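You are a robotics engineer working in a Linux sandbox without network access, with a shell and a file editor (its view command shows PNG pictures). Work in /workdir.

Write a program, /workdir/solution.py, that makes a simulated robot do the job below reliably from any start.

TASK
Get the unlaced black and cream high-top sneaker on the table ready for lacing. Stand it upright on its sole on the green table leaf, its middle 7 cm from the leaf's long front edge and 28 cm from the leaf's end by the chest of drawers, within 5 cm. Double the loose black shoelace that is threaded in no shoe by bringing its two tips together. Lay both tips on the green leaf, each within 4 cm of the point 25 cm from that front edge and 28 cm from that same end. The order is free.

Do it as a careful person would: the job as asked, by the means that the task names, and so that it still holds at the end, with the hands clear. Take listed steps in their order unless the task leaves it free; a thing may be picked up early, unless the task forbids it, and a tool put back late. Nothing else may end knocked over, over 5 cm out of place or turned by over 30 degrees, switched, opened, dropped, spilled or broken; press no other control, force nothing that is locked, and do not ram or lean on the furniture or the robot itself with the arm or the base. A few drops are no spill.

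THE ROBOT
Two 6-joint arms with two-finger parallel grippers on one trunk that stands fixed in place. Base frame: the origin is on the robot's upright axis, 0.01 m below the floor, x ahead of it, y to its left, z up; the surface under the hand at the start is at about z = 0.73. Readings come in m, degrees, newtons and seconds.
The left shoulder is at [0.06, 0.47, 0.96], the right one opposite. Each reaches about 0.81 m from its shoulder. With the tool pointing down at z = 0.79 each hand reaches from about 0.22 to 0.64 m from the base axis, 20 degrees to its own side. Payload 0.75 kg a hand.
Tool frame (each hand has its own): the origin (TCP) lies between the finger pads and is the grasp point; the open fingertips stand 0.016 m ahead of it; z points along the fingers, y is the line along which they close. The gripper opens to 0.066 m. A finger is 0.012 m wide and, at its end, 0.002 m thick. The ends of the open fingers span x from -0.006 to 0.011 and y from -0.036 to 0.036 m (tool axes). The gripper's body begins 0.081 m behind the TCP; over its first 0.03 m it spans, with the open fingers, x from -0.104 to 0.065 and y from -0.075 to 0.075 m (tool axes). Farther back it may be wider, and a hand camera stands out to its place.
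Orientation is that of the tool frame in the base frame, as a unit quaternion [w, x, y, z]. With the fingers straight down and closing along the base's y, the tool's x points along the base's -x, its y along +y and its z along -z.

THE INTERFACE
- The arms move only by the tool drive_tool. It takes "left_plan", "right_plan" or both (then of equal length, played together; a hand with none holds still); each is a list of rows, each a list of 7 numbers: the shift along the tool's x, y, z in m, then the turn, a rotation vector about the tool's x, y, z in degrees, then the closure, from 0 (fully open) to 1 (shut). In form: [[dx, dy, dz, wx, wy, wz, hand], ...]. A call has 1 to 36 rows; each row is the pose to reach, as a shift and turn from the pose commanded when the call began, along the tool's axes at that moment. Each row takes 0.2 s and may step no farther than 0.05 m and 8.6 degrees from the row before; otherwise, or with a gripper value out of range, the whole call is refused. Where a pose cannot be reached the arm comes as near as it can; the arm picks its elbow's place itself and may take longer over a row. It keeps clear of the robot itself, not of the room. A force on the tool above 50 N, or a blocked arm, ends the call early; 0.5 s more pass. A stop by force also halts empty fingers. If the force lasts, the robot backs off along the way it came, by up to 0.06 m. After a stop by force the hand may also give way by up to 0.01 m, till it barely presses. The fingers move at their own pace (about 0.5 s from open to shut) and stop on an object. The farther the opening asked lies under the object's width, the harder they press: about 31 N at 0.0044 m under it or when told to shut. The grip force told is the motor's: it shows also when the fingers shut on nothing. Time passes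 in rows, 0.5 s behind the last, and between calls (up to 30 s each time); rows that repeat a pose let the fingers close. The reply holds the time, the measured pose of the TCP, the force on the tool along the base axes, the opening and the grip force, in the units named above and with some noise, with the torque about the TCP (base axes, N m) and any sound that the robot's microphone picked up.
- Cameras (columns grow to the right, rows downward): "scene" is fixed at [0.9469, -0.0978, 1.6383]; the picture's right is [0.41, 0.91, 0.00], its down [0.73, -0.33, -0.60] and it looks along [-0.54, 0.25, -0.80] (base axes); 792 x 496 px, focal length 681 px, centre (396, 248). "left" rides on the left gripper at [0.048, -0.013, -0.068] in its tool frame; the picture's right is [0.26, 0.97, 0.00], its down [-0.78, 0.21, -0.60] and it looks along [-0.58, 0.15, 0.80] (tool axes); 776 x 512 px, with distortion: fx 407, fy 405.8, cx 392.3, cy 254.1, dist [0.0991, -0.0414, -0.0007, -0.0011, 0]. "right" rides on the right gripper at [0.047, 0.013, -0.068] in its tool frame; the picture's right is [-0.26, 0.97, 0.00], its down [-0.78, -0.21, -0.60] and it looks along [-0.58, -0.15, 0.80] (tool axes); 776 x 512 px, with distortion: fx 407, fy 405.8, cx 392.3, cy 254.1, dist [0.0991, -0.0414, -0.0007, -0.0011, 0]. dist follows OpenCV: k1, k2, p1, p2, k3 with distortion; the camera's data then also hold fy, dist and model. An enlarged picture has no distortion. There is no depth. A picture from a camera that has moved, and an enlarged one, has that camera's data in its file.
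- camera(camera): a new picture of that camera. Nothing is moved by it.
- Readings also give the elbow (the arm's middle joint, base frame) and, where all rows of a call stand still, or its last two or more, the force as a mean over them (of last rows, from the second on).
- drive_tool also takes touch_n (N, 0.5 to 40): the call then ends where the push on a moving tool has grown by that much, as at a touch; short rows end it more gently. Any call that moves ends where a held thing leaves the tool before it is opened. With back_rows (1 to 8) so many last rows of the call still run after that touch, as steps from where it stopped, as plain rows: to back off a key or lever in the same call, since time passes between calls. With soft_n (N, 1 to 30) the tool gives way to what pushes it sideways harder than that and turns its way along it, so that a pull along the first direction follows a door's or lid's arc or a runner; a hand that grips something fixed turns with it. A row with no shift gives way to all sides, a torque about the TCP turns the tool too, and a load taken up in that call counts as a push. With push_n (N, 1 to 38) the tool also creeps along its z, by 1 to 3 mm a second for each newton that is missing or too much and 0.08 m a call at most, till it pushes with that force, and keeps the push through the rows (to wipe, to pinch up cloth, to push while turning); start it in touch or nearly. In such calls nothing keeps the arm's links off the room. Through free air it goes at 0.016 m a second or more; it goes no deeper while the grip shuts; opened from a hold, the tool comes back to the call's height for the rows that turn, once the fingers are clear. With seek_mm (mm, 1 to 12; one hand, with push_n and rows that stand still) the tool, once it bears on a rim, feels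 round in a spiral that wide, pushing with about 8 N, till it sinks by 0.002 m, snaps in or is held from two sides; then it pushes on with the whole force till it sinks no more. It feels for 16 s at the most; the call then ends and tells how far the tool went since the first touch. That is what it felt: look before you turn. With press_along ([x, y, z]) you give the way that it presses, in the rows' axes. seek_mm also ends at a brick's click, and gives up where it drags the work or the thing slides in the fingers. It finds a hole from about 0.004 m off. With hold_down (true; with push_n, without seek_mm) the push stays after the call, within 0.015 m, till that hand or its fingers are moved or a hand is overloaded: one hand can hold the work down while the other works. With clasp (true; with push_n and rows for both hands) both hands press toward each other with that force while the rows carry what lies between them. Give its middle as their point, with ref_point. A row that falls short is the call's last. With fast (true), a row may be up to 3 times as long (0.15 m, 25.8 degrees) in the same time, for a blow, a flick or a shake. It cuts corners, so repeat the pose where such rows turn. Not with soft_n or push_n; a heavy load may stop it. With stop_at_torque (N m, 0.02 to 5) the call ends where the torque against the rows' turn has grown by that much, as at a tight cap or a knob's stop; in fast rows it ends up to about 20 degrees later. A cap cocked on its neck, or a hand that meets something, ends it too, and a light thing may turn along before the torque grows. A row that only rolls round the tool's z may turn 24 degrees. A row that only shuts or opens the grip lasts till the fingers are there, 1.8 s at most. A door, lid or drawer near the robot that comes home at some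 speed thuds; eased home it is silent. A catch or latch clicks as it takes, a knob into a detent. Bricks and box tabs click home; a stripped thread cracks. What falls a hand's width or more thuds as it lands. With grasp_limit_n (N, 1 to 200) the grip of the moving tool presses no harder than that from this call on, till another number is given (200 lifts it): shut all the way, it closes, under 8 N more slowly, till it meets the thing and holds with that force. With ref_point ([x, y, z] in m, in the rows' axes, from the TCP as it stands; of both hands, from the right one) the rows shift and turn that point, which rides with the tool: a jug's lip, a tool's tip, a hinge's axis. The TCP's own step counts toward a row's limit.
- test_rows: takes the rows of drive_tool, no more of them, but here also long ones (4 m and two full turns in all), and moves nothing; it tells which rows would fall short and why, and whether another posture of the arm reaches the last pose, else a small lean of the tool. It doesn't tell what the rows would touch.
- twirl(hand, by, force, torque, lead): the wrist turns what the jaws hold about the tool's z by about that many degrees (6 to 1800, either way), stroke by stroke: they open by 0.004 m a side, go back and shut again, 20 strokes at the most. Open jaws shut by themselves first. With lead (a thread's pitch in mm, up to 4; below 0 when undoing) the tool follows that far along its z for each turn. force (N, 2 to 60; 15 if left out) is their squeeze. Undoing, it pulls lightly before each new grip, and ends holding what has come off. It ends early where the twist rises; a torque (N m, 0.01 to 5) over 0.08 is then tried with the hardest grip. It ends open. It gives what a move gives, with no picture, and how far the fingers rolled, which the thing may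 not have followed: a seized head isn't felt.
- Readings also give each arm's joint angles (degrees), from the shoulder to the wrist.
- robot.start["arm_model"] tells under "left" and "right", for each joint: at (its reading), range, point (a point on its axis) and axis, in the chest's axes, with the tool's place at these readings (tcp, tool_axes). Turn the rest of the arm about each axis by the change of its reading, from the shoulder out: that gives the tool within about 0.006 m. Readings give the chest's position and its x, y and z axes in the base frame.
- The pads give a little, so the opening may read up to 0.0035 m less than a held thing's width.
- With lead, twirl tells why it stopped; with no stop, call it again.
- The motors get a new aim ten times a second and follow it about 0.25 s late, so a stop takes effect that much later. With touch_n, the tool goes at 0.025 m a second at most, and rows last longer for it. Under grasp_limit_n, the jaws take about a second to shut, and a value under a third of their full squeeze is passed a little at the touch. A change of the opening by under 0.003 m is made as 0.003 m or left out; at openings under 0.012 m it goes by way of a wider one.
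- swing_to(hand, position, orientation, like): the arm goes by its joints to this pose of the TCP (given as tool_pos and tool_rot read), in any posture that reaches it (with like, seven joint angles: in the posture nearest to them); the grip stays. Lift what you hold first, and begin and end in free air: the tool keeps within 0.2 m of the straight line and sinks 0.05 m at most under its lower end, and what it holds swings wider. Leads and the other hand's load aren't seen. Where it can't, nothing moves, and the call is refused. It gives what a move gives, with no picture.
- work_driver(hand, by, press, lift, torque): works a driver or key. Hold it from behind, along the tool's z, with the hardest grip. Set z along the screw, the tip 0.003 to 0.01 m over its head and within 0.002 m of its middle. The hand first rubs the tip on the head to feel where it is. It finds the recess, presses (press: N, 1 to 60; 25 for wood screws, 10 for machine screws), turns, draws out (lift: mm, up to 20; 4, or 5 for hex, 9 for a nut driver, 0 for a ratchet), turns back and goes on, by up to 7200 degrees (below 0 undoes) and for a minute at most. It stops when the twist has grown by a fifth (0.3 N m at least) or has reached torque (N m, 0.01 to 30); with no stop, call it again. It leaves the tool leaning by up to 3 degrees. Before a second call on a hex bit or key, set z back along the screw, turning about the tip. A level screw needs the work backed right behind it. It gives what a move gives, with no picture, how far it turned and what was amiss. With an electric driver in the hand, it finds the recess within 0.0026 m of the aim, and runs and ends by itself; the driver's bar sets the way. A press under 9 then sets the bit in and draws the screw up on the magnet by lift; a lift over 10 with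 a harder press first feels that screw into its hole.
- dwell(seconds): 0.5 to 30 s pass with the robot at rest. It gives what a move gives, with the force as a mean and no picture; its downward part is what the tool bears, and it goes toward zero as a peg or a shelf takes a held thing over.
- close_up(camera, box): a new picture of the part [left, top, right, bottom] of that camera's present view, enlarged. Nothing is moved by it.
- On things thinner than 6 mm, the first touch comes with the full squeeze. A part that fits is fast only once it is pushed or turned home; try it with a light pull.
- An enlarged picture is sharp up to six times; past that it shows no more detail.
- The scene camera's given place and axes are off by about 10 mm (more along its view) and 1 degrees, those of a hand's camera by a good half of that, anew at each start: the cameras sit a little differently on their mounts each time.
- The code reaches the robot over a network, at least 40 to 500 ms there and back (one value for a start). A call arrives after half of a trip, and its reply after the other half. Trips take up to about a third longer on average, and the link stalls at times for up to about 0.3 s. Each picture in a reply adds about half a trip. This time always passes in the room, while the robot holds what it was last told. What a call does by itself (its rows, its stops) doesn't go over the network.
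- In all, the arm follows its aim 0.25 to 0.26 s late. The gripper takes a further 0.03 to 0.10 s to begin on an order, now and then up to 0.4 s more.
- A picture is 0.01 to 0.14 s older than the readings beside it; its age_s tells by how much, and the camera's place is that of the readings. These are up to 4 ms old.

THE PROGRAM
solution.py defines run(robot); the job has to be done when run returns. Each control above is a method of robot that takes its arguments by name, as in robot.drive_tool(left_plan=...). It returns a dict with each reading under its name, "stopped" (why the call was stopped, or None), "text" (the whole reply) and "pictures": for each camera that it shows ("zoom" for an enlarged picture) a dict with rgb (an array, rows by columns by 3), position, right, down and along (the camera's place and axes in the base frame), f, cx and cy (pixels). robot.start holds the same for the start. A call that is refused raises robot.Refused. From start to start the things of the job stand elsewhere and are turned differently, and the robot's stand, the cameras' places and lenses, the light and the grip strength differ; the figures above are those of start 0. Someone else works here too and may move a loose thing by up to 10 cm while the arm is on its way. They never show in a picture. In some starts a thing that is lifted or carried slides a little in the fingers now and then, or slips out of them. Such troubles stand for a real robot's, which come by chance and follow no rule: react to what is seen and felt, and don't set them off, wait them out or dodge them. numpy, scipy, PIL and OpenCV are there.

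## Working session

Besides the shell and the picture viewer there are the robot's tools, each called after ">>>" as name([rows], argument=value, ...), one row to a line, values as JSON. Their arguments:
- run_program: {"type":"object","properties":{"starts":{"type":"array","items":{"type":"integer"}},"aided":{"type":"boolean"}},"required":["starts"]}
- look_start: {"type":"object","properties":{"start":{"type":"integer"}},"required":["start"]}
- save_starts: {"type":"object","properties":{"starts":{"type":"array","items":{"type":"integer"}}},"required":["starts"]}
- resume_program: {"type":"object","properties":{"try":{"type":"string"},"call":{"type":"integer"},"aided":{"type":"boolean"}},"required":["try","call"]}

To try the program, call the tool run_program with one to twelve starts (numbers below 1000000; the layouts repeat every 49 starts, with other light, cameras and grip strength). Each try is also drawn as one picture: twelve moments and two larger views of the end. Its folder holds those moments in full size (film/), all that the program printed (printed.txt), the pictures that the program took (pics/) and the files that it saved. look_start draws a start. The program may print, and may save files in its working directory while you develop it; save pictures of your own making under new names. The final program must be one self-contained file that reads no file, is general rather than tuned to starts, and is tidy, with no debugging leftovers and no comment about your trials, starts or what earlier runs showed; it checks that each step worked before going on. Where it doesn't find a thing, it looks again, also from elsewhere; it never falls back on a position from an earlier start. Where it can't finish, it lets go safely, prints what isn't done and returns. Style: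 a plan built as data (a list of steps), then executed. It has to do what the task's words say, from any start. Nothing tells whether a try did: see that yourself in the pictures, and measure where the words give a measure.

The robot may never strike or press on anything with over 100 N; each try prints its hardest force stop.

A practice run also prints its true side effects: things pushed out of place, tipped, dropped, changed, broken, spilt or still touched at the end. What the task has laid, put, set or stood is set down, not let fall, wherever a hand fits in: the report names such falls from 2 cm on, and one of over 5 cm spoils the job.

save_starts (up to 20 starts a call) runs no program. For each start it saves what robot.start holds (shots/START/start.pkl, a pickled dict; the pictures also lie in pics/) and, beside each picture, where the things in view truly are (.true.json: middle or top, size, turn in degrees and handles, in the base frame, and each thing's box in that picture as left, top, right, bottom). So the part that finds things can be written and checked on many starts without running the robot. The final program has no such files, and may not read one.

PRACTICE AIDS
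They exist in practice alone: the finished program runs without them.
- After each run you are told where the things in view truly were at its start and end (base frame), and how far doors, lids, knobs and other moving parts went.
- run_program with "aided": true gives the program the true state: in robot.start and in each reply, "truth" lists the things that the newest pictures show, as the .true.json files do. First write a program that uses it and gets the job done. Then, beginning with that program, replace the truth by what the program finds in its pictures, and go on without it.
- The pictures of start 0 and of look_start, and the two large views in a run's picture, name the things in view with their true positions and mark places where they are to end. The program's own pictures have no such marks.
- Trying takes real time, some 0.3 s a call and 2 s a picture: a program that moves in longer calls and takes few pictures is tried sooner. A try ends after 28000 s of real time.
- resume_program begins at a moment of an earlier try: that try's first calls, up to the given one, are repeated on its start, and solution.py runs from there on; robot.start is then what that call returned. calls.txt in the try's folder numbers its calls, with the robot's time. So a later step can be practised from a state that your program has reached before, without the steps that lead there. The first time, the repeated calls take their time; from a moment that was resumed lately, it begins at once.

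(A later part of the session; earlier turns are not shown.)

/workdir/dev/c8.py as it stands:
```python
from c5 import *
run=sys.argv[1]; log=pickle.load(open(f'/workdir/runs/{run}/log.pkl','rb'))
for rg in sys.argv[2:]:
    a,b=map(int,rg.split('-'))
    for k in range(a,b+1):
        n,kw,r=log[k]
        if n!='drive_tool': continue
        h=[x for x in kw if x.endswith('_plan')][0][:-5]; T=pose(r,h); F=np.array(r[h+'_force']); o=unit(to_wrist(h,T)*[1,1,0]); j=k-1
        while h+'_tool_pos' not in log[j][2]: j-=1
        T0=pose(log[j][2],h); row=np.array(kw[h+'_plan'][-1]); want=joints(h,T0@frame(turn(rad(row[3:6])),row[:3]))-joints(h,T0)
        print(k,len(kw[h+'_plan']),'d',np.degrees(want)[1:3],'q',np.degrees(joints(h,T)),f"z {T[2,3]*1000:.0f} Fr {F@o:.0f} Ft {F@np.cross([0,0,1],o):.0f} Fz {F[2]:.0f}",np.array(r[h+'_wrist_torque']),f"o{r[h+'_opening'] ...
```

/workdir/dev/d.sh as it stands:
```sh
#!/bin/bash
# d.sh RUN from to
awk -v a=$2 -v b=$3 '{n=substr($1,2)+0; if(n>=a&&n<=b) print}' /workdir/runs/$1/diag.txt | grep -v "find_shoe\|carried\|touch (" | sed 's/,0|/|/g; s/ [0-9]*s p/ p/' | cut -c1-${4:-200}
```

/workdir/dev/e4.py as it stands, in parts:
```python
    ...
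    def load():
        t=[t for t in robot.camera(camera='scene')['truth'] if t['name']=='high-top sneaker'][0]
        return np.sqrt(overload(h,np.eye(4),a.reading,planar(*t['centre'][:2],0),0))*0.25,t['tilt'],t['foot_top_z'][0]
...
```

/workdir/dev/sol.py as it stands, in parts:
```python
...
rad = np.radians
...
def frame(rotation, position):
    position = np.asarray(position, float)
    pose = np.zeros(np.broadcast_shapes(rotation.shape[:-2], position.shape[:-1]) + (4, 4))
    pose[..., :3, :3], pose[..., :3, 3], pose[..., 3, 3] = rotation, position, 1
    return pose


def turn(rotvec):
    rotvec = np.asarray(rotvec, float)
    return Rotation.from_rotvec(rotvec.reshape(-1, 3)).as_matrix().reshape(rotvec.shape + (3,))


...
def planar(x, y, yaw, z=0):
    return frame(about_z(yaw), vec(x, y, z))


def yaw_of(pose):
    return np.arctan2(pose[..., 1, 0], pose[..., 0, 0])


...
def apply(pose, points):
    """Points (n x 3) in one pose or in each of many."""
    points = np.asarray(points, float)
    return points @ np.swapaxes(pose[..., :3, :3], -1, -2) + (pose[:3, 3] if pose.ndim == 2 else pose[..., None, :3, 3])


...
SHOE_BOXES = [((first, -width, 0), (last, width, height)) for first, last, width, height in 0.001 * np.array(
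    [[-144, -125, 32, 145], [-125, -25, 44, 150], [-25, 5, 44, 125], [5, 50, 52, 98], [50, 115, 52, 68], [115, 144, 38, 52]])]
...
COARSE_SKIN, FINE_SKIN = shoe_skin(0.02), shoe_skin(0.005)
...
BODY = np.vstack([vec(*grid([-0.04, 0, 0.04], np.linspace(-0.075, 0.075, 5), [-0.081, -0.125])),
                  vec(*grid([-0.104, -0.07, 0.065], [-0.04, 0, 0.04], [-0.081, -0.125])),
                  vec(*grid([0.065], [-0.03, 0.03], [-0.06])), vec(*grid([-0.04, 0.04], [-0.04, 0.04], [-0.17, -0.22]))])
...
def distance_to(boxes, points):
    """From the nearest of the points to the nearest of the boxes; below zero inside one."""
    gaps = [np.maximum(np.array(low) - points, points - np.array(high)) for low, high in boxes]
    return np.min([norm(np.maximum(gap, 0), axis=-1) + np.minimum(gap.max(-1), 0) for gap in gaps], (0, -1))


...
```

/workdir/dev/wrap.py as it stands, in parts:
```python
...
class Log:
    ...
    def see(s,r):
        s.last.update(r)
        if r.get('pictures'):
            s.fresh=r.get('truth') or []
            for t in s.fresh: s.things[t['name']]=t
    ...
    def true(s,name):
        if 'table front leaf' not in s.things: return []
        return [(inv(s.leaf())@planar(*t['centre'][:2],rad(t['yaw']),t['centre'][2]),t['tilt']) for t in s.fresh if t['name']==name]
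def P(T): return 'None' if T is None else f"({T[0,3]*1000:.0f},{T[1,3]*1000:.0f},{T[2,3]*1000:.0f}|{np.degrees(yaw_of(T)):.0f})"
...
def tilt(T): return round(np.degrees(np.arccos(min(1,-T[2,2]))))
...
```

View /workdir/dev/out/a.png

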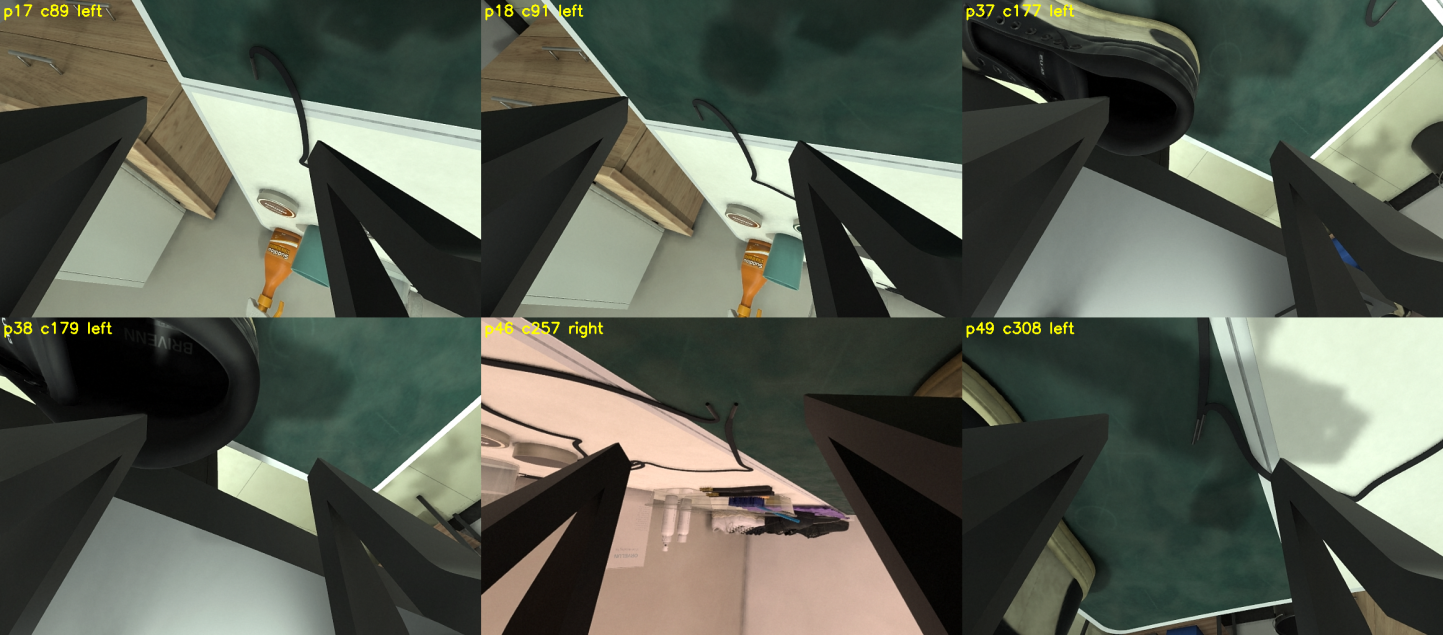

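```bash
cd /workdir/dev; cat > c13.py <<'E'
# modelled room to the shoe along commanded rows
import sys,pickle
from wrap import *
def tools(run,a,b):
    log=pickle.load(open(f'/workdir/runs/{run}/log.pkl','rb')); L=Log.__new__(Log); L.things={}; L.last={}; S=None
    for i,(n,kw,r) in enumerate(log[:b+1]):
        if n=='drive_tool' and i>=a:
            h=list(kw)[0][:-5]; w,x,y,z=L.last[h+'_tool_rot']; T0=frame(Rotation.from_quat([x,y,z,w]).as_matrix(),L.last[h+'_tool_pos']); rows=np.array(kw[h+'_plan'])
            yield i,h,inv(L.leaf())@T0@frame(turn(rad(rows[:,3:6])),rows[:,:3]),S,r,L.leaf()
        L.see(r)
        if r.get('pictures') and L.true('high-top sneaker'): T=L.true('high-top sneaker')[0][0]; S=planar(*T[:2,3],yaw_of(T))
if __name__=='__main__':
  for i,h,T,S,r,leaf in tools(sys.argv[1],*map(int,sys.argv[2].split('-'))):
    d=np.array([[distance_to(SHOE_BOXES,apply(inv(S)@t,p[None])) for p in BODY] for t in T]); k,j=np.unravel_index(d.argmin(),d.shape)
    near=apply(inv(T[k])@S,FINE_SKIN.points); near=near[np.argmin(norm(near[:,:2],axis=1)+np.maximum(near[:,2]+0.08,0)+np.maximum(-0.22-near[:,2],0))]
    print(i,h[0],P(T[-1]),tilt(T[-1]),f'room {d.min()*1000:.0f} row {k}/{len(T)}',BODY[j],'end',round(d[-1].min()*1000),'nearest shoe pt (tool)',near,np.round(r[h+'_force']))
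E
python3 c13.py 028_start16 87-94; python3 c13.py 028_start16 241-258
```

```text
87 l (200,164,110|175) 34 room -9 row 19/20 [ 0.065 -0.03  -0.06 ] end -9 nearest shoe pt (tool) [ 0.06   0.005 -0.078] [1. 0. 5.]
88 l (198,160,78|160) 33 room -21 row 1/5 [ 0.065 -0.04  -0.081] end -21 nearest shoe pt (tool) [ 0.043 -0.011 -0.098] [-6.  9. 26.]
90 l (160,189,139|161) 35 room -9 row 0/9 [ 0.065 -0.03  -0.06 ] end 2 nearest shoe pt (tool) [ 0.063 -0.005 -0.082] [ 11. -17.   6.]
92 l (162,580,117|170) 1 room -10 row 0/18 [ 0.065 -0.03  -0.06 ] end 152 nearest shoe pt (tool) [ 0.062 -0.004 -0.08 ] [12. -4. -8.]
94 l (166,582,115|168) 2 room 125 row 0/3 [ 0.04  -0.075 -0.081] end 125 nearest shoe pt (tool) [ 0.088 -0.112  0.075] [12. -4. -7.]
241 r (255,110,11|-7) 2 room 33 row 2/5 [-0.104 -0.04  -0.125] end 35 nearest shoe pt (tool) [-0.143 -0.066 -0.095] [-14. -16.   3.]
242 r (257,128,25|-15) 7 room 35 row 0/5 [-0.104 -0.04  -0.125] end 37 nearest shoe pt (tool) [-0.147 -0.049 -0.083] [-2. -2.  3.]
243 r (260,162,55|-31) 17 room 25 row 9/10 [-0.104  0.04  -0.081] end 25 nearest shoe pt (tool) [-0.139  0.039 -0.084] [22. 22. -7.]
244 r (254,191,32|-47) 23 room 19 row 6/8 [-0.104  0.04  -0.125] end 19 nearest shoe pt (tool) [-0.107  0.074 -0.096] [21. 23. -8.]
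245 r (250,222,33|-62) 31 room 19 row 0/8 [-0.104  0.04  -0.125] end 21 nearest shoe pt (tool) [-0.098  0.081 -0.107] [16. 16. -7.]
246 r (241,248,7|-78) 36 room 5 row 7/8 [-0.04   0.075 -0.125] end 5 nearest shoe pt (tool) [-0.021  0.074 -0.175] [-5. -9.  6.]
247 r (245,290,43|-94) 45 room -1 row 7/8 [ 0.04   0.075 -0.125] end -1 nearest shoe pt (tool) [ 0.012  0.054 -0.183] [-12. -20.   7.]
248 r (242,287,28|-94) 44 room -3 row 1/2 [ 0.04   0.075 -0.125] end -3 nearest shoe pt (tool) [ 0.006  0.048 -0.186] [-12. -21.   8.]
249 r (239,284,17|-94) 43 room -5 row 1/2 [ 0.04   0.075 -0.125] end -5 nearest shoe pt (tool) [ 0.003  0.043 -0.193] [-2. -3.  7.]
250 r (248,289,23|-94) 45 room 1 row 0/2 [ 0.04   0.075 -0.125] end 2 nearest shoe pt (tool) [ 0.01   0.049 -0.191] [-14. -19.   9.]
251 r (241,286,15|-94) 44 room -4 row 0/1 [ 0.04   0.075 -0.125] end -4 nearest shoe pt (tool) [ 0.006  0.042 -0.199] [4. 6. 7.]
252 r (247,293,27|-93) 47 room -0 row 0/1 [ 0.04  0.04 -0.22] end 0 nearest shoe pt (tool) [ 0.009  0.044 -0.202] [-12. -19.  10.]
253 r (244,290,22|-94) 46 room -1 row 0/3 [ 0.04   0.075 -0.125] end -1 nearest shoe pt (tool) [ 0.006  0.044 -0.203] [ -7. -11.   9.]
254 r (229,276,86|-92) 47 room -17 row 6/7 [ 0.04   0.075 -0.125] end -17 nearest shoe pt (tool) [ 0.022  0.056 -0.14 ] [13. 21. -9.]
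255 r (227,269,58|-94) 45 room -18 row 0/3 [ 0.04   0.075 -0.125] end -18 nearest shoe pt (tool) [ 0.008  0.047 -0.156] [ 6. 10. -8.]
256 r (196,206,70|-94) 44 room -25 row 4/8 [ 0.     0.075 -0.081] end -25 nearest shoe pt (tool) [-0.008  0.046 -0.098] [11. 16. -8.]
258 r (205,-23,330|127) 38 room -12 row 0/20 [ 0.     0.075 -0.125] end 252 nearest shoe pt (tool) [-0.006  0.065 -0.117] [ 9.  7. -0.]
```

```bash
cd /workdir/dev; python3 c8.py 028_start16 239-254; awk '$1>=239&&$1<=256' ../runs/028_start16/moves.txt; python3 c8.py 028_start22 24-31; python3 c8.py 028_start27 52-61; for s in 22 27 15; do ./d.sh 028_start$s 0 62 150 | grep -v stock; done
```

```text
239 3 d [0. 0.] q [  44.5   74.    36.6   -3.5   66.5 -141.7] z 739 Fr 6 Ft -0 Fz 7 [-0.4  0.3 -0. ] o1.9  
240 4 d [-4.3 -0.3] q [  44.6   72.1   36.8   -3.5   68.3 -141.6] z 758 Fr 11 Ft -1 Fz -8 [ 0.2 -0.3  0.1] o1.9  
241 5 d [ 2.5 -1.1] q [  44.7   72.1   36.7   -0.2   67.5 -135.1] z 758 Fr -22 Ft -1 Fz 3 [-0.3  0.2  0.1] o1.9  
242 5 d [ 1.4 -1.2] q [  44.8   73.2   35.2    3.7   65.  -127.5] z 755 Fr -2 Ft -0 Fz 3 [-0.3  0.2  0.1] o1.9  
243 10 d [-3.5  3.2] q [  45.6   72.3   37.5    9.7   58.2 -113.1] z 758 Fr 31 Ft -0 Fz -7 [-0.3  0.2  0.1] o1.9  
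244 8 d [-0.9  3.9] q [ 47.1  71.7  40.9  14.3  47.6 -97.9] z 757 Fr 31 Ft -0 Fz -8 [-0.3  0.2  0.2] o1.9  
245 8 d [-0.8  3.8] q [ 49.5  70.8  44.5  17.3  36.5 -81.6] z 761 Fr 23 Ft -1 Fz -7 [-0.2  0.2  0.1] o1.9  
246 8 d [3.3 1.1] q [ 53.   71.9  45.9  13.6  25.7 -59. ] z 757 Fr -10 Ft -1 Fz 6 [-0.3  0.4  0.1] o1.9  
247 8 d [ 2.2 -3.7] q [ 57.   73.9  43.1  -4.   18.6 -22.7] z 766 Fr -23 Ft -0 Fz 7 [-0.3  0.2 -0. ] o1.9  
248 2 d [ 1.5 -0.6] q [ 57.1  75.6  42.   -4.5  18.2 -22.4] z 754 Fr -24 Ft -1 Fz 8 [-0.3  0.3 -0.1] o1.9  
249 2 d [0.4 1.1] q [ 57.2  76.   42.3  -3.9  17.7 -23. ] z 748 Fr -4 Ft 0 Fz 7 [-0.3  0.2 -0.1] o1.9  
250 2 d [ 0.8 -1.4] q [ 57.1  76.4  41.7  -2.9  17.1 -23.9] z 748 Fr -23 Ft 1 Fz 9 [-0.4  0.1  0. ] o1.9  
251 1 d [0.4 0.4] q [ 57.2  76.7  41.6  -4.9  16.4 -21.9] z 748 Fr 7 Ft -0 Fz 7 [-0.4  0.3 -0. ] o1.9  
252 1 d [-0.1 -0.2] q [ 57.1  76.6  41.7  -4.8  16.1 -21.9] z 748 Fr -22 Ft -0 Fz 10 [-0.3  0.2 -0.1] o1.9  
253 3 d [0. 0.] q [ 57.1  76.7  41.6  -5.4  16.3 -21.6] z 748 Fr -13 Ft -0 Fz 9 [-0.4  0.4 -0. ] o12.1  
254 7 d [-12.8  13.8] q [ 57.3  66.4  55.5  -8.1  13.  -18.7] z 784 Fr 25 Ft 0 Fz -9 [-0.4  0.2 -0.1] o11.9  
240 r err [-1.  0.  1.] F 14 z 33 elb 37 o1.9 carry
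241 r err [-2. -3. -0.] F 21 z 34 elb 37 o1.9 carry
242 r err [ 0.  1. -3.] F 4 z 31 elb 35 o1.9 carry
243 r err [-1. -1.  1.] F 32 z 35 elb 37 o1.9 carry
244 r err [ 1.  0. -1.] F 32 z 33 elb 41 o1.9 carry
245 r err [1. 0. 2.] F 24 z 37 elb 44 o1.9 carry
246 r err [-2. -1. -5.] F 12 z 30 elb 46 o1.9 carry
247 r err [ 1. -0.  2.] F 24 z 37 elb 43 o1.9 carry
248 r err [2. 0. 0.] F 25 z 25 elb 42 o1.9 touch_down
249 r err [-1. -0. -1.] F 8 z 19 elb 42 o1.9 touch_down
250 r err [-0.  2.  5.] F 25 z 19 elb 42 o1.9 touch_down
251 r err [2. 3. 5.] F 10 z 19 elb 42 o1.9 touch_down
254 r err [-2. -2. -3.] F 26 z 55 elb 55 o11.9 withdraw
256 r err [1. 1. 0.] F 21 z 70 elb 78 o66.0 travel
24 3 d [ 2.3 -1.2] q [  36.1   64.    33.   -14.9   63.2 -154.9] z 875 Fr -26 Ft -0 Fz -0 [-0.1  0.3 -0.1] o49.9  
25 3 d [ 3.1 -2.9] q [  35.6   66.8   30.2  -14.9   62.7 -154.9] z 862 Fr -26 Ft 1 Fz 3 [-0.1  0.3 -0.1] o49.9  
26 3 d [ 3.4 -3.2] q [  35.2   69.4   26.7  -14.9   62.6 -155.5] z 856 Fr -25 Ft 0 Fz 9 [0.5 0.8 0.1] o49.6  
27 3 d [0.8 1.2] q [  35.1   69.4   26.6  -14.6   62.6 -155.5] z 856 Fr 8 Ft -1 Fz 18 [0.6 0.6 0. ] o49.6  
28 3 d [0. 0.] q [  35.9   69.4   26.7  -14.3   62.5 -155.6] z 855 Fr -10 Ft 2 Fz 16 [ 0.2  0.7 -0.3] o28.8  
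29 13 d [-4.8 -5.7] q [  35.6   69.7   22.7  -13.8   68.3 -159.1] z 870 Fr 0 Ft 2 Fz -11 [ 0.  -0.1  0.2] o22.4  
30 4 d [ 1.4 -3.1] q [  35.3   69.6   18.9  -13.7   71.  -158.9] z 892 Fr 20 Ft 0 Fz 3 [-0.2  0.4 -0.1] o0.0 in row 4  he held thing left
31 3 d [0. 0.] q [  35.3   69.7   19.   -13.6   70.9 -158.8] z 890 Fr 10 Ft -0 Fz 1 [-0.1  0.1 -0. ] o15.0  
52 3 d [1.  1.3] q [53.3 59.3 42.7  1.  75.9 55.7] z 854 Fr 5 Ft -0 Fz 6 [-0.3  0.3  0. ] o50.0  
53 3 d [1.6 0.5] q [53.4 60.4 43.7  1.1 73.4 55.4] z 838 Fr 5 Ft 2 Fz 9 [-0.5  0.1 -0.1] o49.9  
54 3 d [0. 0.] q [53.2 60.8 43.3  1.2 73.6 55. ] z 836 Fr -17 Ft 0 Fz 4 [ 0.6 -0.3  0.1] o23.1  
55 6 d [-5.4 -1.2] q [53.2 59.5 42.6  1.2 76.7 55.1] z 853 Fr 3 Ft 1 Fz -15 [ 0.7 -0.3  0. ] o22.3  
56 3 d [-1.5  1.2] q [53.2 58.1 42.7  1.3 77.1 54.8] z 866 Fr 32 Ft -0 Fz -8 [ 0.7 -0.2 -0. ] o22.2  
57 2 d [ 1.  -1.2] q [53.6 57.9 42.4  1.2 77.7 53.6] z 869 Fr -10 Ft 0 Fz -12 [ 0.8 -0.2 -0. ] o22.2  
58 7 d [-2.4  4.6] q [55.  56.3 46.4  1.7 76.6 39.9] z 863 Fr 34 Ft 0 Fz -8 [ 0.1  0.3 -0. ] o22.1  
59 11 d [-3.9  6.8] q [56.8 52.4 53.3  3.4 75.5 11.5] z 866 Fr 28 Ft -1 Fz -9 [ 0.5  0.1 -0. ] o22.1  
60 10 d [-3.4  6.3] q [ 58.9  47.8  59.5   2.7  75.2 -15.9] z 877 Fr -2 Ft -0 Fz -0 [-0.2 -0.   0. ] o0.0 in row 10 the held thing lef
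61 3 d [0. 0.] q [ 59.2  47.8  59.3   3.1  75.3 -15.9] z 877 Fr -7 Ft 2 Fz 1 [ 0.  -0.1 -0. ] o14.4  
[14 p4] plan_shoe right 13.7 (424,124,123|18) 24 -> (272,295,123|38) 24
[28 p6] grip right 0.0288 (420,133,134|17) [-9. -4. 16.]
[28 p6]    peek pinch (380,241,77|107)t1 o28.8
[30 p6] flex SETBACK the right hand was stopped: stopped in row 4 (right hand): the held th
[30 p6] PRINT stand the sneaker at its place: the right hand was stopped: stopped in row 4 (right hand): the held thing left
[45 p10] plan_shoe right 11.6 (389,169,125|91) 36 -> (185,350,125|115) 36
[57 p12] grip right 0.0154 (387,169,126|89) [-2. -2.  4.]
[57 p12]    peek pinch (426,230,78|82)t3 o15.4
[58 p12] flex -4 [-16.  -8.  -9.] 28.0
[58 p12]    peek flex (429,232,105|82)t2 o15.4
[62 p12] flex 3 [18. 16.  3.] 34.0
[62 p12]    peek flex (201,420,79|107)t4 o14.7
[14 p4] plan_shoe left 6.6 (302,267,122|-71) 13 -> (172,160,122|-87) 13
[24 p6] grip left 0.0124 (297,265,121|-69) [-3.  4.  3.]
[24 p6]    peek pinch (357,204,77|-71)t2 o12.4
[27 p6] flex 2 [ 13. -11.  -1.] 28.0
[27 p6]    peek flex (361,202,111|-71)t1 o12.4
[31 p6] flex 1 [ 15. -22.   4.] 36.0
[31 p6]    peek flex (210,86,78|-88)t2 o12.1
[43 p10] plan_shoe right 2.9 (205,211,113|-177) 5 -> (72,154,113|-0) 5
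[54 p12] grip right 0.0231 (211,213,114|-180) [-10. -14.   4.]
[54 p12]    peek pinch (214,91,78|-91)t1 o23.1
[60 p12] drive SETBACK the right hand was stopped: stopped in row 10 (right hand): the held t
[60 p12] carry SETBACK the right hand was stopped: stopped in row 10 (right hand): the held t
[60 p12] PRINT stand the sneaker at its place: the right hand was stopped: stopped in row 10 (right hand): the held thing lef
[14 p4] plan_shoe right 3.7 (329,12,122|89) 7 -> (44,200,122|90) 7
[24 p6] grip right 0.012 (327,11,121|86) [0. 0. 9.]
[24 p6]    peek pinch (377,82,82|78)t7 o12.0
[54 p10] plan_tip right 2.9 (270,61,16|-176) 0 -> (251,262,16|123) 18
[58 p11]   tips (265,61|-177)0.81/14 true (188,512,2|67)t3 (261,59,2|-175)t3
[58 p11] plan_tip right 2.7 (270,61,16|-177) 0 -> (251,262,16|125) 18
```

```bash
cd /workdir/src; cat p0_head.py p4_plan.py
```

```text
"""Stand the high-top sneaker on the green leaf and lay the loose lace's two tips together.

Poses are 4 x 4 matrices. Unless a name says otherwise they are in the leaf's frame: the origin is
the corner between its long front edge and its end by the chest of drawers, x runs away from the
front edge, y away from that end, and z up from its top. Everything is found with the hands' cameras.
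"""
from collections import Counter, namedtuple
from contextlib import suppress
from functools import partial
from itertools import cycle, product

import cv2
import numpy as np
from numpy.linalg import inv, norm
from scipy.ndimage import median_filter
from scipy.optimize import minimize
from scipy.spatial.transform import Rotation

SHOE_GOAL = np.array([0.07, 0.28])
TIP_GOAL = np.array([0.25, 0.28])
HANDS = ("right", "left")
OPEN = 0.066
FINGERTIP = 0.016
rad = np.radians


class Setback(Exception):
    """A move that did not go as planned."""


class OutOfReach(Setback):
    """Neither hand can get at a thing."""


# ---------------------------------------------------------------- geometry

def vec(*parts):
    return np.stack(np.broadcast_arrays(*parts), -1).astype(float)


def unit(v):
    return v / (norm(v, axis=-1, keepdims=True) + 1e-12)


def wrap(angle):
    return (angle + np.pi) % (2 * np.pi) - np.pi


def grid(*axes):
    """All combinations of the values, as one flat array for each axis."""
    return [a.ravel() for a in np.meshgrid(*axes, indexing="ij")]


def frame(rotation, position):
    position = np.asarray(position, float)
    pose = np.zeros(np.broadcast_shapes(rotation.shape[:-2], position.shape[:-1]) + (4, 4))
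    pose[..., :3, :3], pose[..., :3, 3], pose[..., 3, 3] = rotation, position, 1
    return pose


def turn(rotvec):
    rotvec = np.asarray(rotvec, float)
    return Rotation.from_rotvec(rotvec.reshape(-1, 3)).as_matrix().reshape(rotvec.shape + (3,))


def rotvec_of(pose):
    return Rotation.from_matrix(pose[..., :3, :3].reshape(-1, 3, 3)).as_rotvec().reshape(pose.shape[:-2] + (3,))


def about_y(angle):
    return turn(vec(0, angle, 0))


def about_z(angle):
    return turn(vec(0, 0, angle))


def planar(x, y, yaw, z=0):
    return frame(about_z(yaw), vec(x, y, z))


def yaw_of(pose):
    return np.arctan2(pose[..., 1, 0], pose[..., 0, 0])


def bearing(way):
    return np.arctan2(way[..., 1], way[..., 0])


def place_of(pose):
    return pose[..., :3, 3]


def apart(first, second):
    return norm(place_of(first) - place_of(second), axis=-1)


def apply(pose, points):
    """Points (n x 3) in one pose or in each of many."""
    points = np.asarray(points, float)
    return points @ np.swapaxes(pose[..., :3, :3], -1, -2) + (pose[:3, 3] if pose.ndim == 2 else pose[..., None, :3, 3])


def shifted(pose, shift):
    return frame(pose[..., :3, :3], place_of(pose) + shift)


def raised(pose, height):
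    return shifted(pose, vec(0, 0, height))


def backed(pose, way):
    """The tool drawn back along its fingers."""
    return shifted(pose, -way * pose[..., :3, 2])


def angle_between(first, second):
    return norm(rotvec_of(inv(first) @ second), axis=-1)


def blend(first, last, shares):
    """Poses on the straight way between two; the shares make a new first axis."""
    shares = np.reshape(shares, (-1,) + (1,) * (max(first.ndim, last.ndim) - 1))
    return frame(first[..., :3, :3] @ turn(shares * rotvec_of(inv(first) @ last)),
                 place_of(first) + shares * (place_of(last) - place_of(first)))


def pointing(yaw, tilt=0.0, towards=0.0):
    """Fingers down and turned by yaw, then tilted so that they point toward an azimuth."""
    return turn(vec(tilt * np.sin(towards), -tilt * np.cos(towards), 0)) @ about_z(yaw) @ np.diag([-1.0, 1, -1])


def jacobian(function, x, step=1e-5):
    value = function(x)
    return value, np.array([(function(x + e) - value) / step for e in np.eye(len(x)) * step]).T


def polish(cost, x, steps):
    """Local minimum of a cost; the steps give the scale of each unknown."""
    simplex = np.vstack([np.zeros(len(x)), np.eye(len(x))])
    found = minimize(lambda d: cost(x + d * steps), simplex[0], method="Nelder-Mead",
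                     options=dict(initial_simplex=simplex, xatol=0.03, fatol=np.inf))
    return x + found.x * steps


# ---------------------------------------------------------------- the arms' kinematics

SHOULDER = {"left": np.array([0.06, 0.47, 0.96]), "right": np.array([0.06, -0.47, 0.96])}
UPPER_ARM, FOREARM, HAND = 0.3059, 0.3, 0.2


def to_wrist(hand, tool):
    return place_of(backed(tool, HAND)) - SHOULDER[hand]


def joints(hand, tool):
    """Azimuth, slope of the upper arm, bend of the elbow and the wrist's three angles for a pose in the base frame."""
    wrist = to_wrist(hand, tool)
    span = norm(wrist, axis=-1)
    azimuth, slope = np.arctan2(wrist[..., 1], wrist[..., 0]), np.arccos(wrist[..., 2] / span)

    def corner(near, far):
        return np.arccos(np.clip((near ** 2 + span ** 2 - far ** 2) / (2 * near * span), -1, 1))

    upper, fore = slope - corner(UPPER_ARM, FOREARM), slope + corner(FOREARM, UPPER_ARM)
    m = np.swapaxes(about_z(azimuth) @ about_y(fore), -1, -2) @ tool[..., :3, :3]
    return vec(azimuth, upper, fore - upper, np.arctan2(m[..., 1, 2], m[..., 0, 2]),
               np.arccos(np.clip(m[..., 2, 2], -1, 1)), np.arctan2(m[..., 2, 1], -m[..., 2, 0]))


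def tool_at(hand, angles):
    azimuth, upper, elbow, twist, bend, roll = np.moveaxis(angles, -1, 0)
    upper_arm = about_z(azimuth) @ about_y(upper)
    forearm = upper_arm @ about_y(elbow)
    rotation = forearm @ about_z(twist) @ about_y(bend) @ about_z(roll)
    return frame(rotation, SHOULDER[hand] + (UPPER_ARM * upper_arm + FOREARM * forearm + HAND * rotation)[..., 2])


def swung(tool, shoulder, by):
    """The pose turned about the upright axis through a shoulder."""
    pivot = planar(*shoulder[:2], 0)
    return pivot @ planar(0, 0, by) @ inv(pivot) @ tool


def strain(angles):
    """0 for an easy posture, rising near the joints' limits, infinite beyond them."""
    _, upper, elbow, twist, bend, roll = np.moveaxis(np.degrees(angles), -1, 0)
    room = vec((79.5 - upper) / 6, (elbow - 20) / 14, (150 - elbow) / 15, (150 - abs(twist)) / 30,
               (bend - 6) / 12, (121 - bend) / 12, (168 - abs(roll)) / 20)
    return np.where(room.min(-1) < 0, np.inf, (np.clip(1 - room, 0, 1) ** 2).sum(-1))


def play(angles):
    """How far a joint's command has to run ahead before its friction gives way. The shoulder's grows with its load."""
    span = UPPER_ARM * np.sin(angles[1]) + FOREARM * np.sin(angles[1] + angles[2])
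    return rad([0.15, 0.2 + 3.4 * span ** 2, 0.45, 0, 0, 0])


def joint_twists(hand, tool):
    """How the tool turns and shifts for a small error in each joint."""
    azimuth, upper, elbow, twist, _, _ = joints(hand, tool)
    forearm = about_z(azimuth) @ about_y(upper + elbow)
    wrist = place_of(backed(tool, HAND))
    axes = np.array([[0, 0, 1], forearm[:, 1], forearm[:, 1], forearm[:, 2], (forearm @ about_z(twist))[:, 1], tool[:3, 2]])
    pivots = np.array([SHOULDER[hand], SHOULDER[hand], wrist - FOREARM * forearm[:, 2], wrist, wrist, wrist])
    return np.c_[axes, np.cross(axes, place_of(tool) - pivots)]


# ---------------------------------------------------------------- planning

# The robot's own platform (base frame), and the room left to the things behind and beside the leaf.
PLATFORM = ((-0.4, -0.65, 0.76), (0.175, 0.65, 0.835))
LOW_THINGS = [((0.5, -0.1, 0), (1, 1.3, 0.04)), ((0.34, 0.57, 0), (1, 1.3, 0.07))]
TALL_THINGS = [((0.62, -0.1, 0), (1, 1.3, 0.25)), ((0.25, 0.86, 0), (1, 1.3, 0.17)), ((0.35, -1, 0), (1, -0.15, 0.3))]
BODY = np.vstack([vec(*grid([-0.04, 0, 0.04], np.linspace(-0.075, 0.075, 5), [-0.081, -0.125])),
                  vec(*grid([-0.104, -0.07, 0.065], [-0.04, 0, 0.04], [-0.081, -0.125])),
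                  vec(*grid([0.065], [-0.03, 0.03], [-0.06])), vec(*grid([-0.04, 0.04], [-0.04, 0.04], [-0.17, -0.22]))])
SOLE = np.vstack([vec(SHOE_X, side * SHOE_WIDTH, 0) for side in (-1, 1)])
PAD = np.array([0.003, 0, FINGERTIP])
CAMERA_AXIS = np.array([-0.59, 0, 0.8])
SHOE_OPENING, TIP_OPENING = 0.05, 0.03
SHOE_LIFT, TIP_LIFT = 0.03, 0.018
TOE_DROOP = rad(12)  # in a pinch of the collar's side
SHOE_WEIGHT = 5  # N
SHOULDER_STRENGTH = 10.7  # N m
SHARES = np.linspace(0, 1, 13)
Carry = namedtuple("Carry", "cost hand path swing", defaults=[0])


def distance_to(boxes, points):
    """From the nearest of the points to the nearest of the boxes; below zero inside one."""
    gaps = [np.maximum(np.array(low) - points, points - np.array(high)) for low, high in boxes]
    return np.min([norm(np.maximum(gap, 0), axis=-1) + np.minimum(gap.max(-1), 0) for gap in gaps], (0, -1))


def finger_points(opening, count=3):
    back, x, side = grid(np.linspace(0, 0.06, count), [-1, 1], [-1, 1])
    return vec(PAD[0] + x * (0.005 + 0.26 * back), side * (opening / 2 + 0.003 + 0.35 * back), FINGERTIP - back)


def clearance(tools, leaf, shoe, opening):
    """The least room between the hand and its surroundings. The fingers may touch the table and graze the sneaker."""
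    body, fingers = apply(tools, BODY), apply(tools, finger_points(opening))
    whole = np.concatenate([body, fingers], -2)
    rooms = [body[..., 2].min(-1), distance_to(LOW_THINGS, body), distance_to(TALL_THINGS, whole),
             distance_to([PLATFORM], apply(leaf, whole))]
    if shoe is not None:
        rooms += [distance_to(SHOE_BOXES, apply(inv(shoe), part)) + spare for part, spare in ((body, 0), (fingers, 0.008))]
    return np.min(rooms, 0)


def crowding(room):
    return np.where(room < 0.004, np.inf, (np.clip(0.03 - room, 0, 1) / 0.015) ** 2)


def effort(hand, leaf, paths):
    """The worst strain along paths (their first axis) of tool poses; infinite where the wrist would have to spin round."""
    angles = joints(hand, leaf @ paths)
    spins = (abs(np.diff(angles, axis=0)) > 1.5).any((0, -1))
    return np.where(spins, np.inf, 4 * strain(angles).max(0))


def overload(hand, leaf, tools, shoes, strength):
    """The cost of asking a shoulder to raise more than its strength: the arm itself and the sneaker in its hand."""
    load = sum(weight * norm((place_of(leaf @ poses) - SHOULDER[hand])[..., :2], axis=-1)
               for weight, poses in ((11.5, backed(tools, HAND)), (3.5, tools), (SHOE_WEIGHT, shoes)))
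    return (np.maximum(load - strength, 0) / 0.25) ** 2


def within_reach(hand, reading):
    """The pose, drawn toward the shoulder if the arm would have to stretch out for it."""
    wrist = to_wrist(hand, reading)
    return shifted(reading, -unit(wrist) * max(norm(wrist) - 0.585, 0))


def rim_room(points):
    """From the nearest of the points (sneaker's frame) to the collar's wall."""
    plain = (points[..., :2] - COLLAR[:2, 3]) / RIM
    beside = (norm(plain, axis=-1) - 1) / norm(unit(plain) / RIM, axis=-1)
    return np.hypot(beside, np.maximum(points[..., 2] - 0.136, 0)).min(-1) - 0.008


def collar_grips():
    """Tool poses that pinch the wall of the collar, in the sneaker's frame, and how awkward each is."""
    around, tilt, lean, flip, depth = grid(rad(np.arange(-105, 106, 15)), rad(np.arange(-54, 55, 6)), rad([-16, -8, 0, 8, 16]),
                                           [0, np.pi], [0.026, 0.016])
    rim = apply(COLLAR, vec(-RIM[0] * np.cos(around), RIM[1] * np.sin(around), 0.139 + 0.009 * np.sin(around) ** 2))
    outward = np.arctan2(np.sin(around) / RIM[1], -np.cos(around) / RIM[0])
    rotation = about_z(outward) @ about_y(-rad(5) - lean) @ turn(vec(tilt, 0, 0)) @ pointing(flip - np.pi / 2)
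    grips = shifted(frame(rotation, rim), depth[:, None] * rotation[..., 2] - PAD[0] * rotation[..., 0])
    tight = np.clip(0.008 - rim_room(apply(grips, finger_points(SHOE_OPENING, 13))), 0, 1)
    return grips, ((tilt / rad(20)) ** 2 + (lean / rad(7)) ** 2 + 0.5 * (around / rad(90)) ** 2 + 2 * np.sin(2 * around) ** 2
                   + 3 * (depth < 0.02) + (tight / 0.004) ** 2 + crowding(distance_to(SHOE_BOXES, apply(grips, BODY))))


def shoe_places(leaf, lace):
    """Places for the sneaker along the front edge, one for either way round, clear of the platform and the lace."""
    for heading in (-np.pi / 2, np.pi / 2):
        dx, dy, skew = grid(np.arange(-0.012, 0.037, 0.004), np.arange(-0.02, 0.021, 0.01), rad([-8, -4, 0, 4, 8]))
        poses = planar(SHOE_GOAL[0] + dx, SHOE_GOAL[1] + dy, heading + skew)
        room = apply(leaf @ poses, SOLE)[..., 0].min(-1) - PLATFORM[1][0]
        trodden = sample(lace, cells(apply(poses, FINE_SKIN.points[::3] * [1.03, 1.15, 0]))).mean(-1)
        cost = ((dx - 0.003) ** 2 + dy ** 2) / 0.02 ** 2 + (skew / rad(10)) ** 2 + (np.clip(0.018 - room, 0, 1) / 0.006) ** 2
        cost += 30 * np.sqrt(trodden)
        yield poses[cost.argmin()], cost.min()


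def straight_ways(leaf, shoe, lace):
    """Ways for the sneaker to its goal, or else to a place part way, and their costs."""
    halfway = [(planar(0.22, 0.28, yaw_of(shoe) + by), 40) for by in rad([-60, 0, 60]) if shoe[0, 3] > 0.26 or by]
    for (goal, cost), way_round, pivot, (begin, end) in product(
            [*shoe_places(leaf, lace), *halfway], (-1, 0, 1), (-0.1, 0, 0.08), ((0, 1), (0.2, 0.8), (0.4, 0.9), (0, 0.6))):
        by = wrap(yaw_of(goal) - yaw_of(shoe)) + 2 * np.pi * way_round
        if abs(by) < rad(215):
            centres = place_of(blend(shoe @ planar(pivot, 0, 0), goal @ planar(pivot, 0, 0), SHARES))
            yaws = yaw_of(shoe) + by * np.interp(SHARES, [begin, end], [0, 1])
            path = planar(centres[:, 0], centres[:, 1], yaws) @ planar(-pivot, 0, 0)
            yield path, cost + (by / rad(110)) ** 2 + 0.2 * (1 - end + begin), 0


def swings(leaf, shoe, hand, other, strength):
    """Ways round one shoulder, which it need not raise for, that bring a far sneaker nearer to the other; their costs and angles."""
    for by in rad(np.arange(8, 41, 4)) * np.sign(SHOULDER[other][1]):
        path = swung(shoe, apply(inv(leaf), SHOULDER[hand]), by * SHARES)
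        cost = overload(other, leaf, path[-1] @ COLLAR, path[-1], strength) + (max(0.13 - path[-1, 0, 3], 0) / 0.01) ** 2
        yield path, 5 + cost + (by / rad(25)) ** 2, by


def squeeze(leaf, path):
    """The cost of the sneaker's coming near the things behind the leaf or the platform on its way."""
    soles = apply(path, SOLE) + [0, 0, 0.02]
    behind, before = distance_to(LOW_THINGS, soles), apply(leaf, soles)[..., 0].min(-1) - PLATFORM[1][0]
    lack = max(min(behind[0], 0.02) - behind.min(), min(before[[0, -1]].min(), 0.03) - before.min(), -before[-1], 0)
    return (lack / 0.005) ** 2 if lack < 0.015 else np.inf


def plan_shoe(leaf, shoe, lace, strength, tried):
    """The best pinch of the collar together with the tool's way from there to where the sneaker is set down.
    Pinches like those already tried are avoided."""
    grips, awkward = collar_grips()
    toe_up = frame(about_y(-TOE_DROOP * abs(grips[:, 1, 1])) @ grips[:, :3, :3], place_of(grips))
    straight, options = list(straight_ways(leaf, shoe, lace)), []
    for hand, other in (HANDS, HANDS[::-1]):
        pinches = shoe @ grips
        askance = np.arccos(-pinches[:, 2, :3] @ CAMERA_AXIS)
        approach = awkward + (askance / rad(52)) ** 4 + effort(hand, leaf, np.array([pinches, backed(pinches, 0.055)]))
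        approach += 3 * sum(alike(pinches, pinch) for pinch in tried)
        chosen = [i for i in np.argsort(approach)[:200] if np.isfinite(approach[i])]
        for path, cost, swing in straight + list(swings(leaf, shoe, hand, other, strength)) if chosen else []:
            cost += squeeze(leaf, path)
            if np.isfinite(cost):
                tools = np.array([pinches[chosen], *path[:, None] @ (grips if swing else toe_up)[chosen], path[-1] @ grips[chosen]])
                costs = cost + approach[chosen]
                if not swing:
                    costs += effort(hand, leaf, np.concatenate([raised(tools, SHOE_LIFT), tools[-1:]]))
                    costs += overload(hand, leaf, tools, tools @ inv(grips[chosen]), strength).max(0)
                options += [Carry(costs[i], hand, tools[:, i], swing) for i in np.argsort(costs)[:4]]
    options = [option._replace(cost=option.cost + crowding(clearance(option.path, leaf, None, SHOE_OPENING).min()))
               for option in sorted(options, key=lambda option: option.cost)[:100]]
    return cheapest(options, "the sneaker is out of reach")


def cheapest(options, complaint):
    options = [option for option in options if np.isfinite(option.cost)]
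    if not options:
        raise OutOfReach(complaint)
    return min(options, key=lambda option: option.cost)


def on_pad(rotation, point):
    """The tool with the middle of its fingertips on a point of the table."""
    return frame(rotation, point - rotation @ PAD + vec(0, 0, 0.005 * abs(rotation[..., 2, 0])))


def lookout(tool, way):
    """The tool drawn back so that its camera has a good view of where the fingertips were."""
    return shifted(backed(tool, way), 0.35 * way * tool[:3, 0])


def alike(tools, other):
    return (apart(tools, other) < 0.025) & (angle_between(other, tools) < rad(30))


def plan_tip(leaf, shoe, tip, goal, earlier=None):
    """The best pinch of an aglet together with the tool's way to its goal, or to where the other hand can take over.
    A pinch like that of the earlier plan is preferred."""
    options = []
    for hand, flip in product(HANDS, (0, np.pi)):
        def cost_of(tools, opening):
            return (effort(hand, leaf, np.array([tools, raised(tools, 0.03)]))
                    + crowding(clearance(tools, leaf, shoe, opening)))

        swivel, tilt, lean = grid(rad(np.arange(-45, 46, 15)), rad(np.arange(-40, 41, 8)), rad([-14, -7, 0, 7, 14]))
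        picks = on_pad(about_z(yaw_of(tip) + swivel) @ turn(vec(lean, 0, 0)) @ about_y(tilt) @ pointing(flip),
                       apply(tip, [-0.002, 0, 0]))
        first = cost_of(picks, TIP_OPENING) + (swivel / rad(20)) ** 2 + (tilt / rad(22)) ** 2 + (lean / rad(7)) ** 2
        if earlier:
            first += 5 * ~(alike(picks, earlier.path[0]) & (hand == earlier.hand))
        if not np.isfinite(first.min()):
            continue
        outward = place_of(goal) - apply(inv(leaf), SHOULDER[hand])
        skew, tilt, aside, short = grid(rad(np.arange(-90, 91, 15)), rad(np.arange(0, 43, 6)), rad([-25, 0, 25]), [0, 0.08])
        points = apply(goal, [-0.002, 0, 0]) - vec(0, short * np.sign(outward[1]), 0)
        lays = on_pad(pointing(yaw_of(goal) + skew + flip, tilt, bearing(outward) + aside), points)
        last = cost_of(lays, 0.012) + (tilt / rad(30)) ** 2 + (skew / rad(20)) ** 2 + 30 * (short > 0)
        i, j, bow = grid(np.argsort(first)[:4], np.argsort(last)[:30], [0, 0.03, 0.07])
        paths = shifted(blend(picks[i], lays[j], SHARES), vec(np.outer(np.sin(np.pi * SHARES), bow), 0, 0))
        carried = raised(paths, TIP_LIFT)
        costs = first[i] + last[j] + 15 * bow + effort(hand, leaf, carried) + crowding(clearance(carried, leaf, shoe, 0).min(0))
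        options.append(Carry(costs.min(), hand, paths[:, costs.argmin()]))
    return cheapest(options, "a lace tip is out of reach")
```

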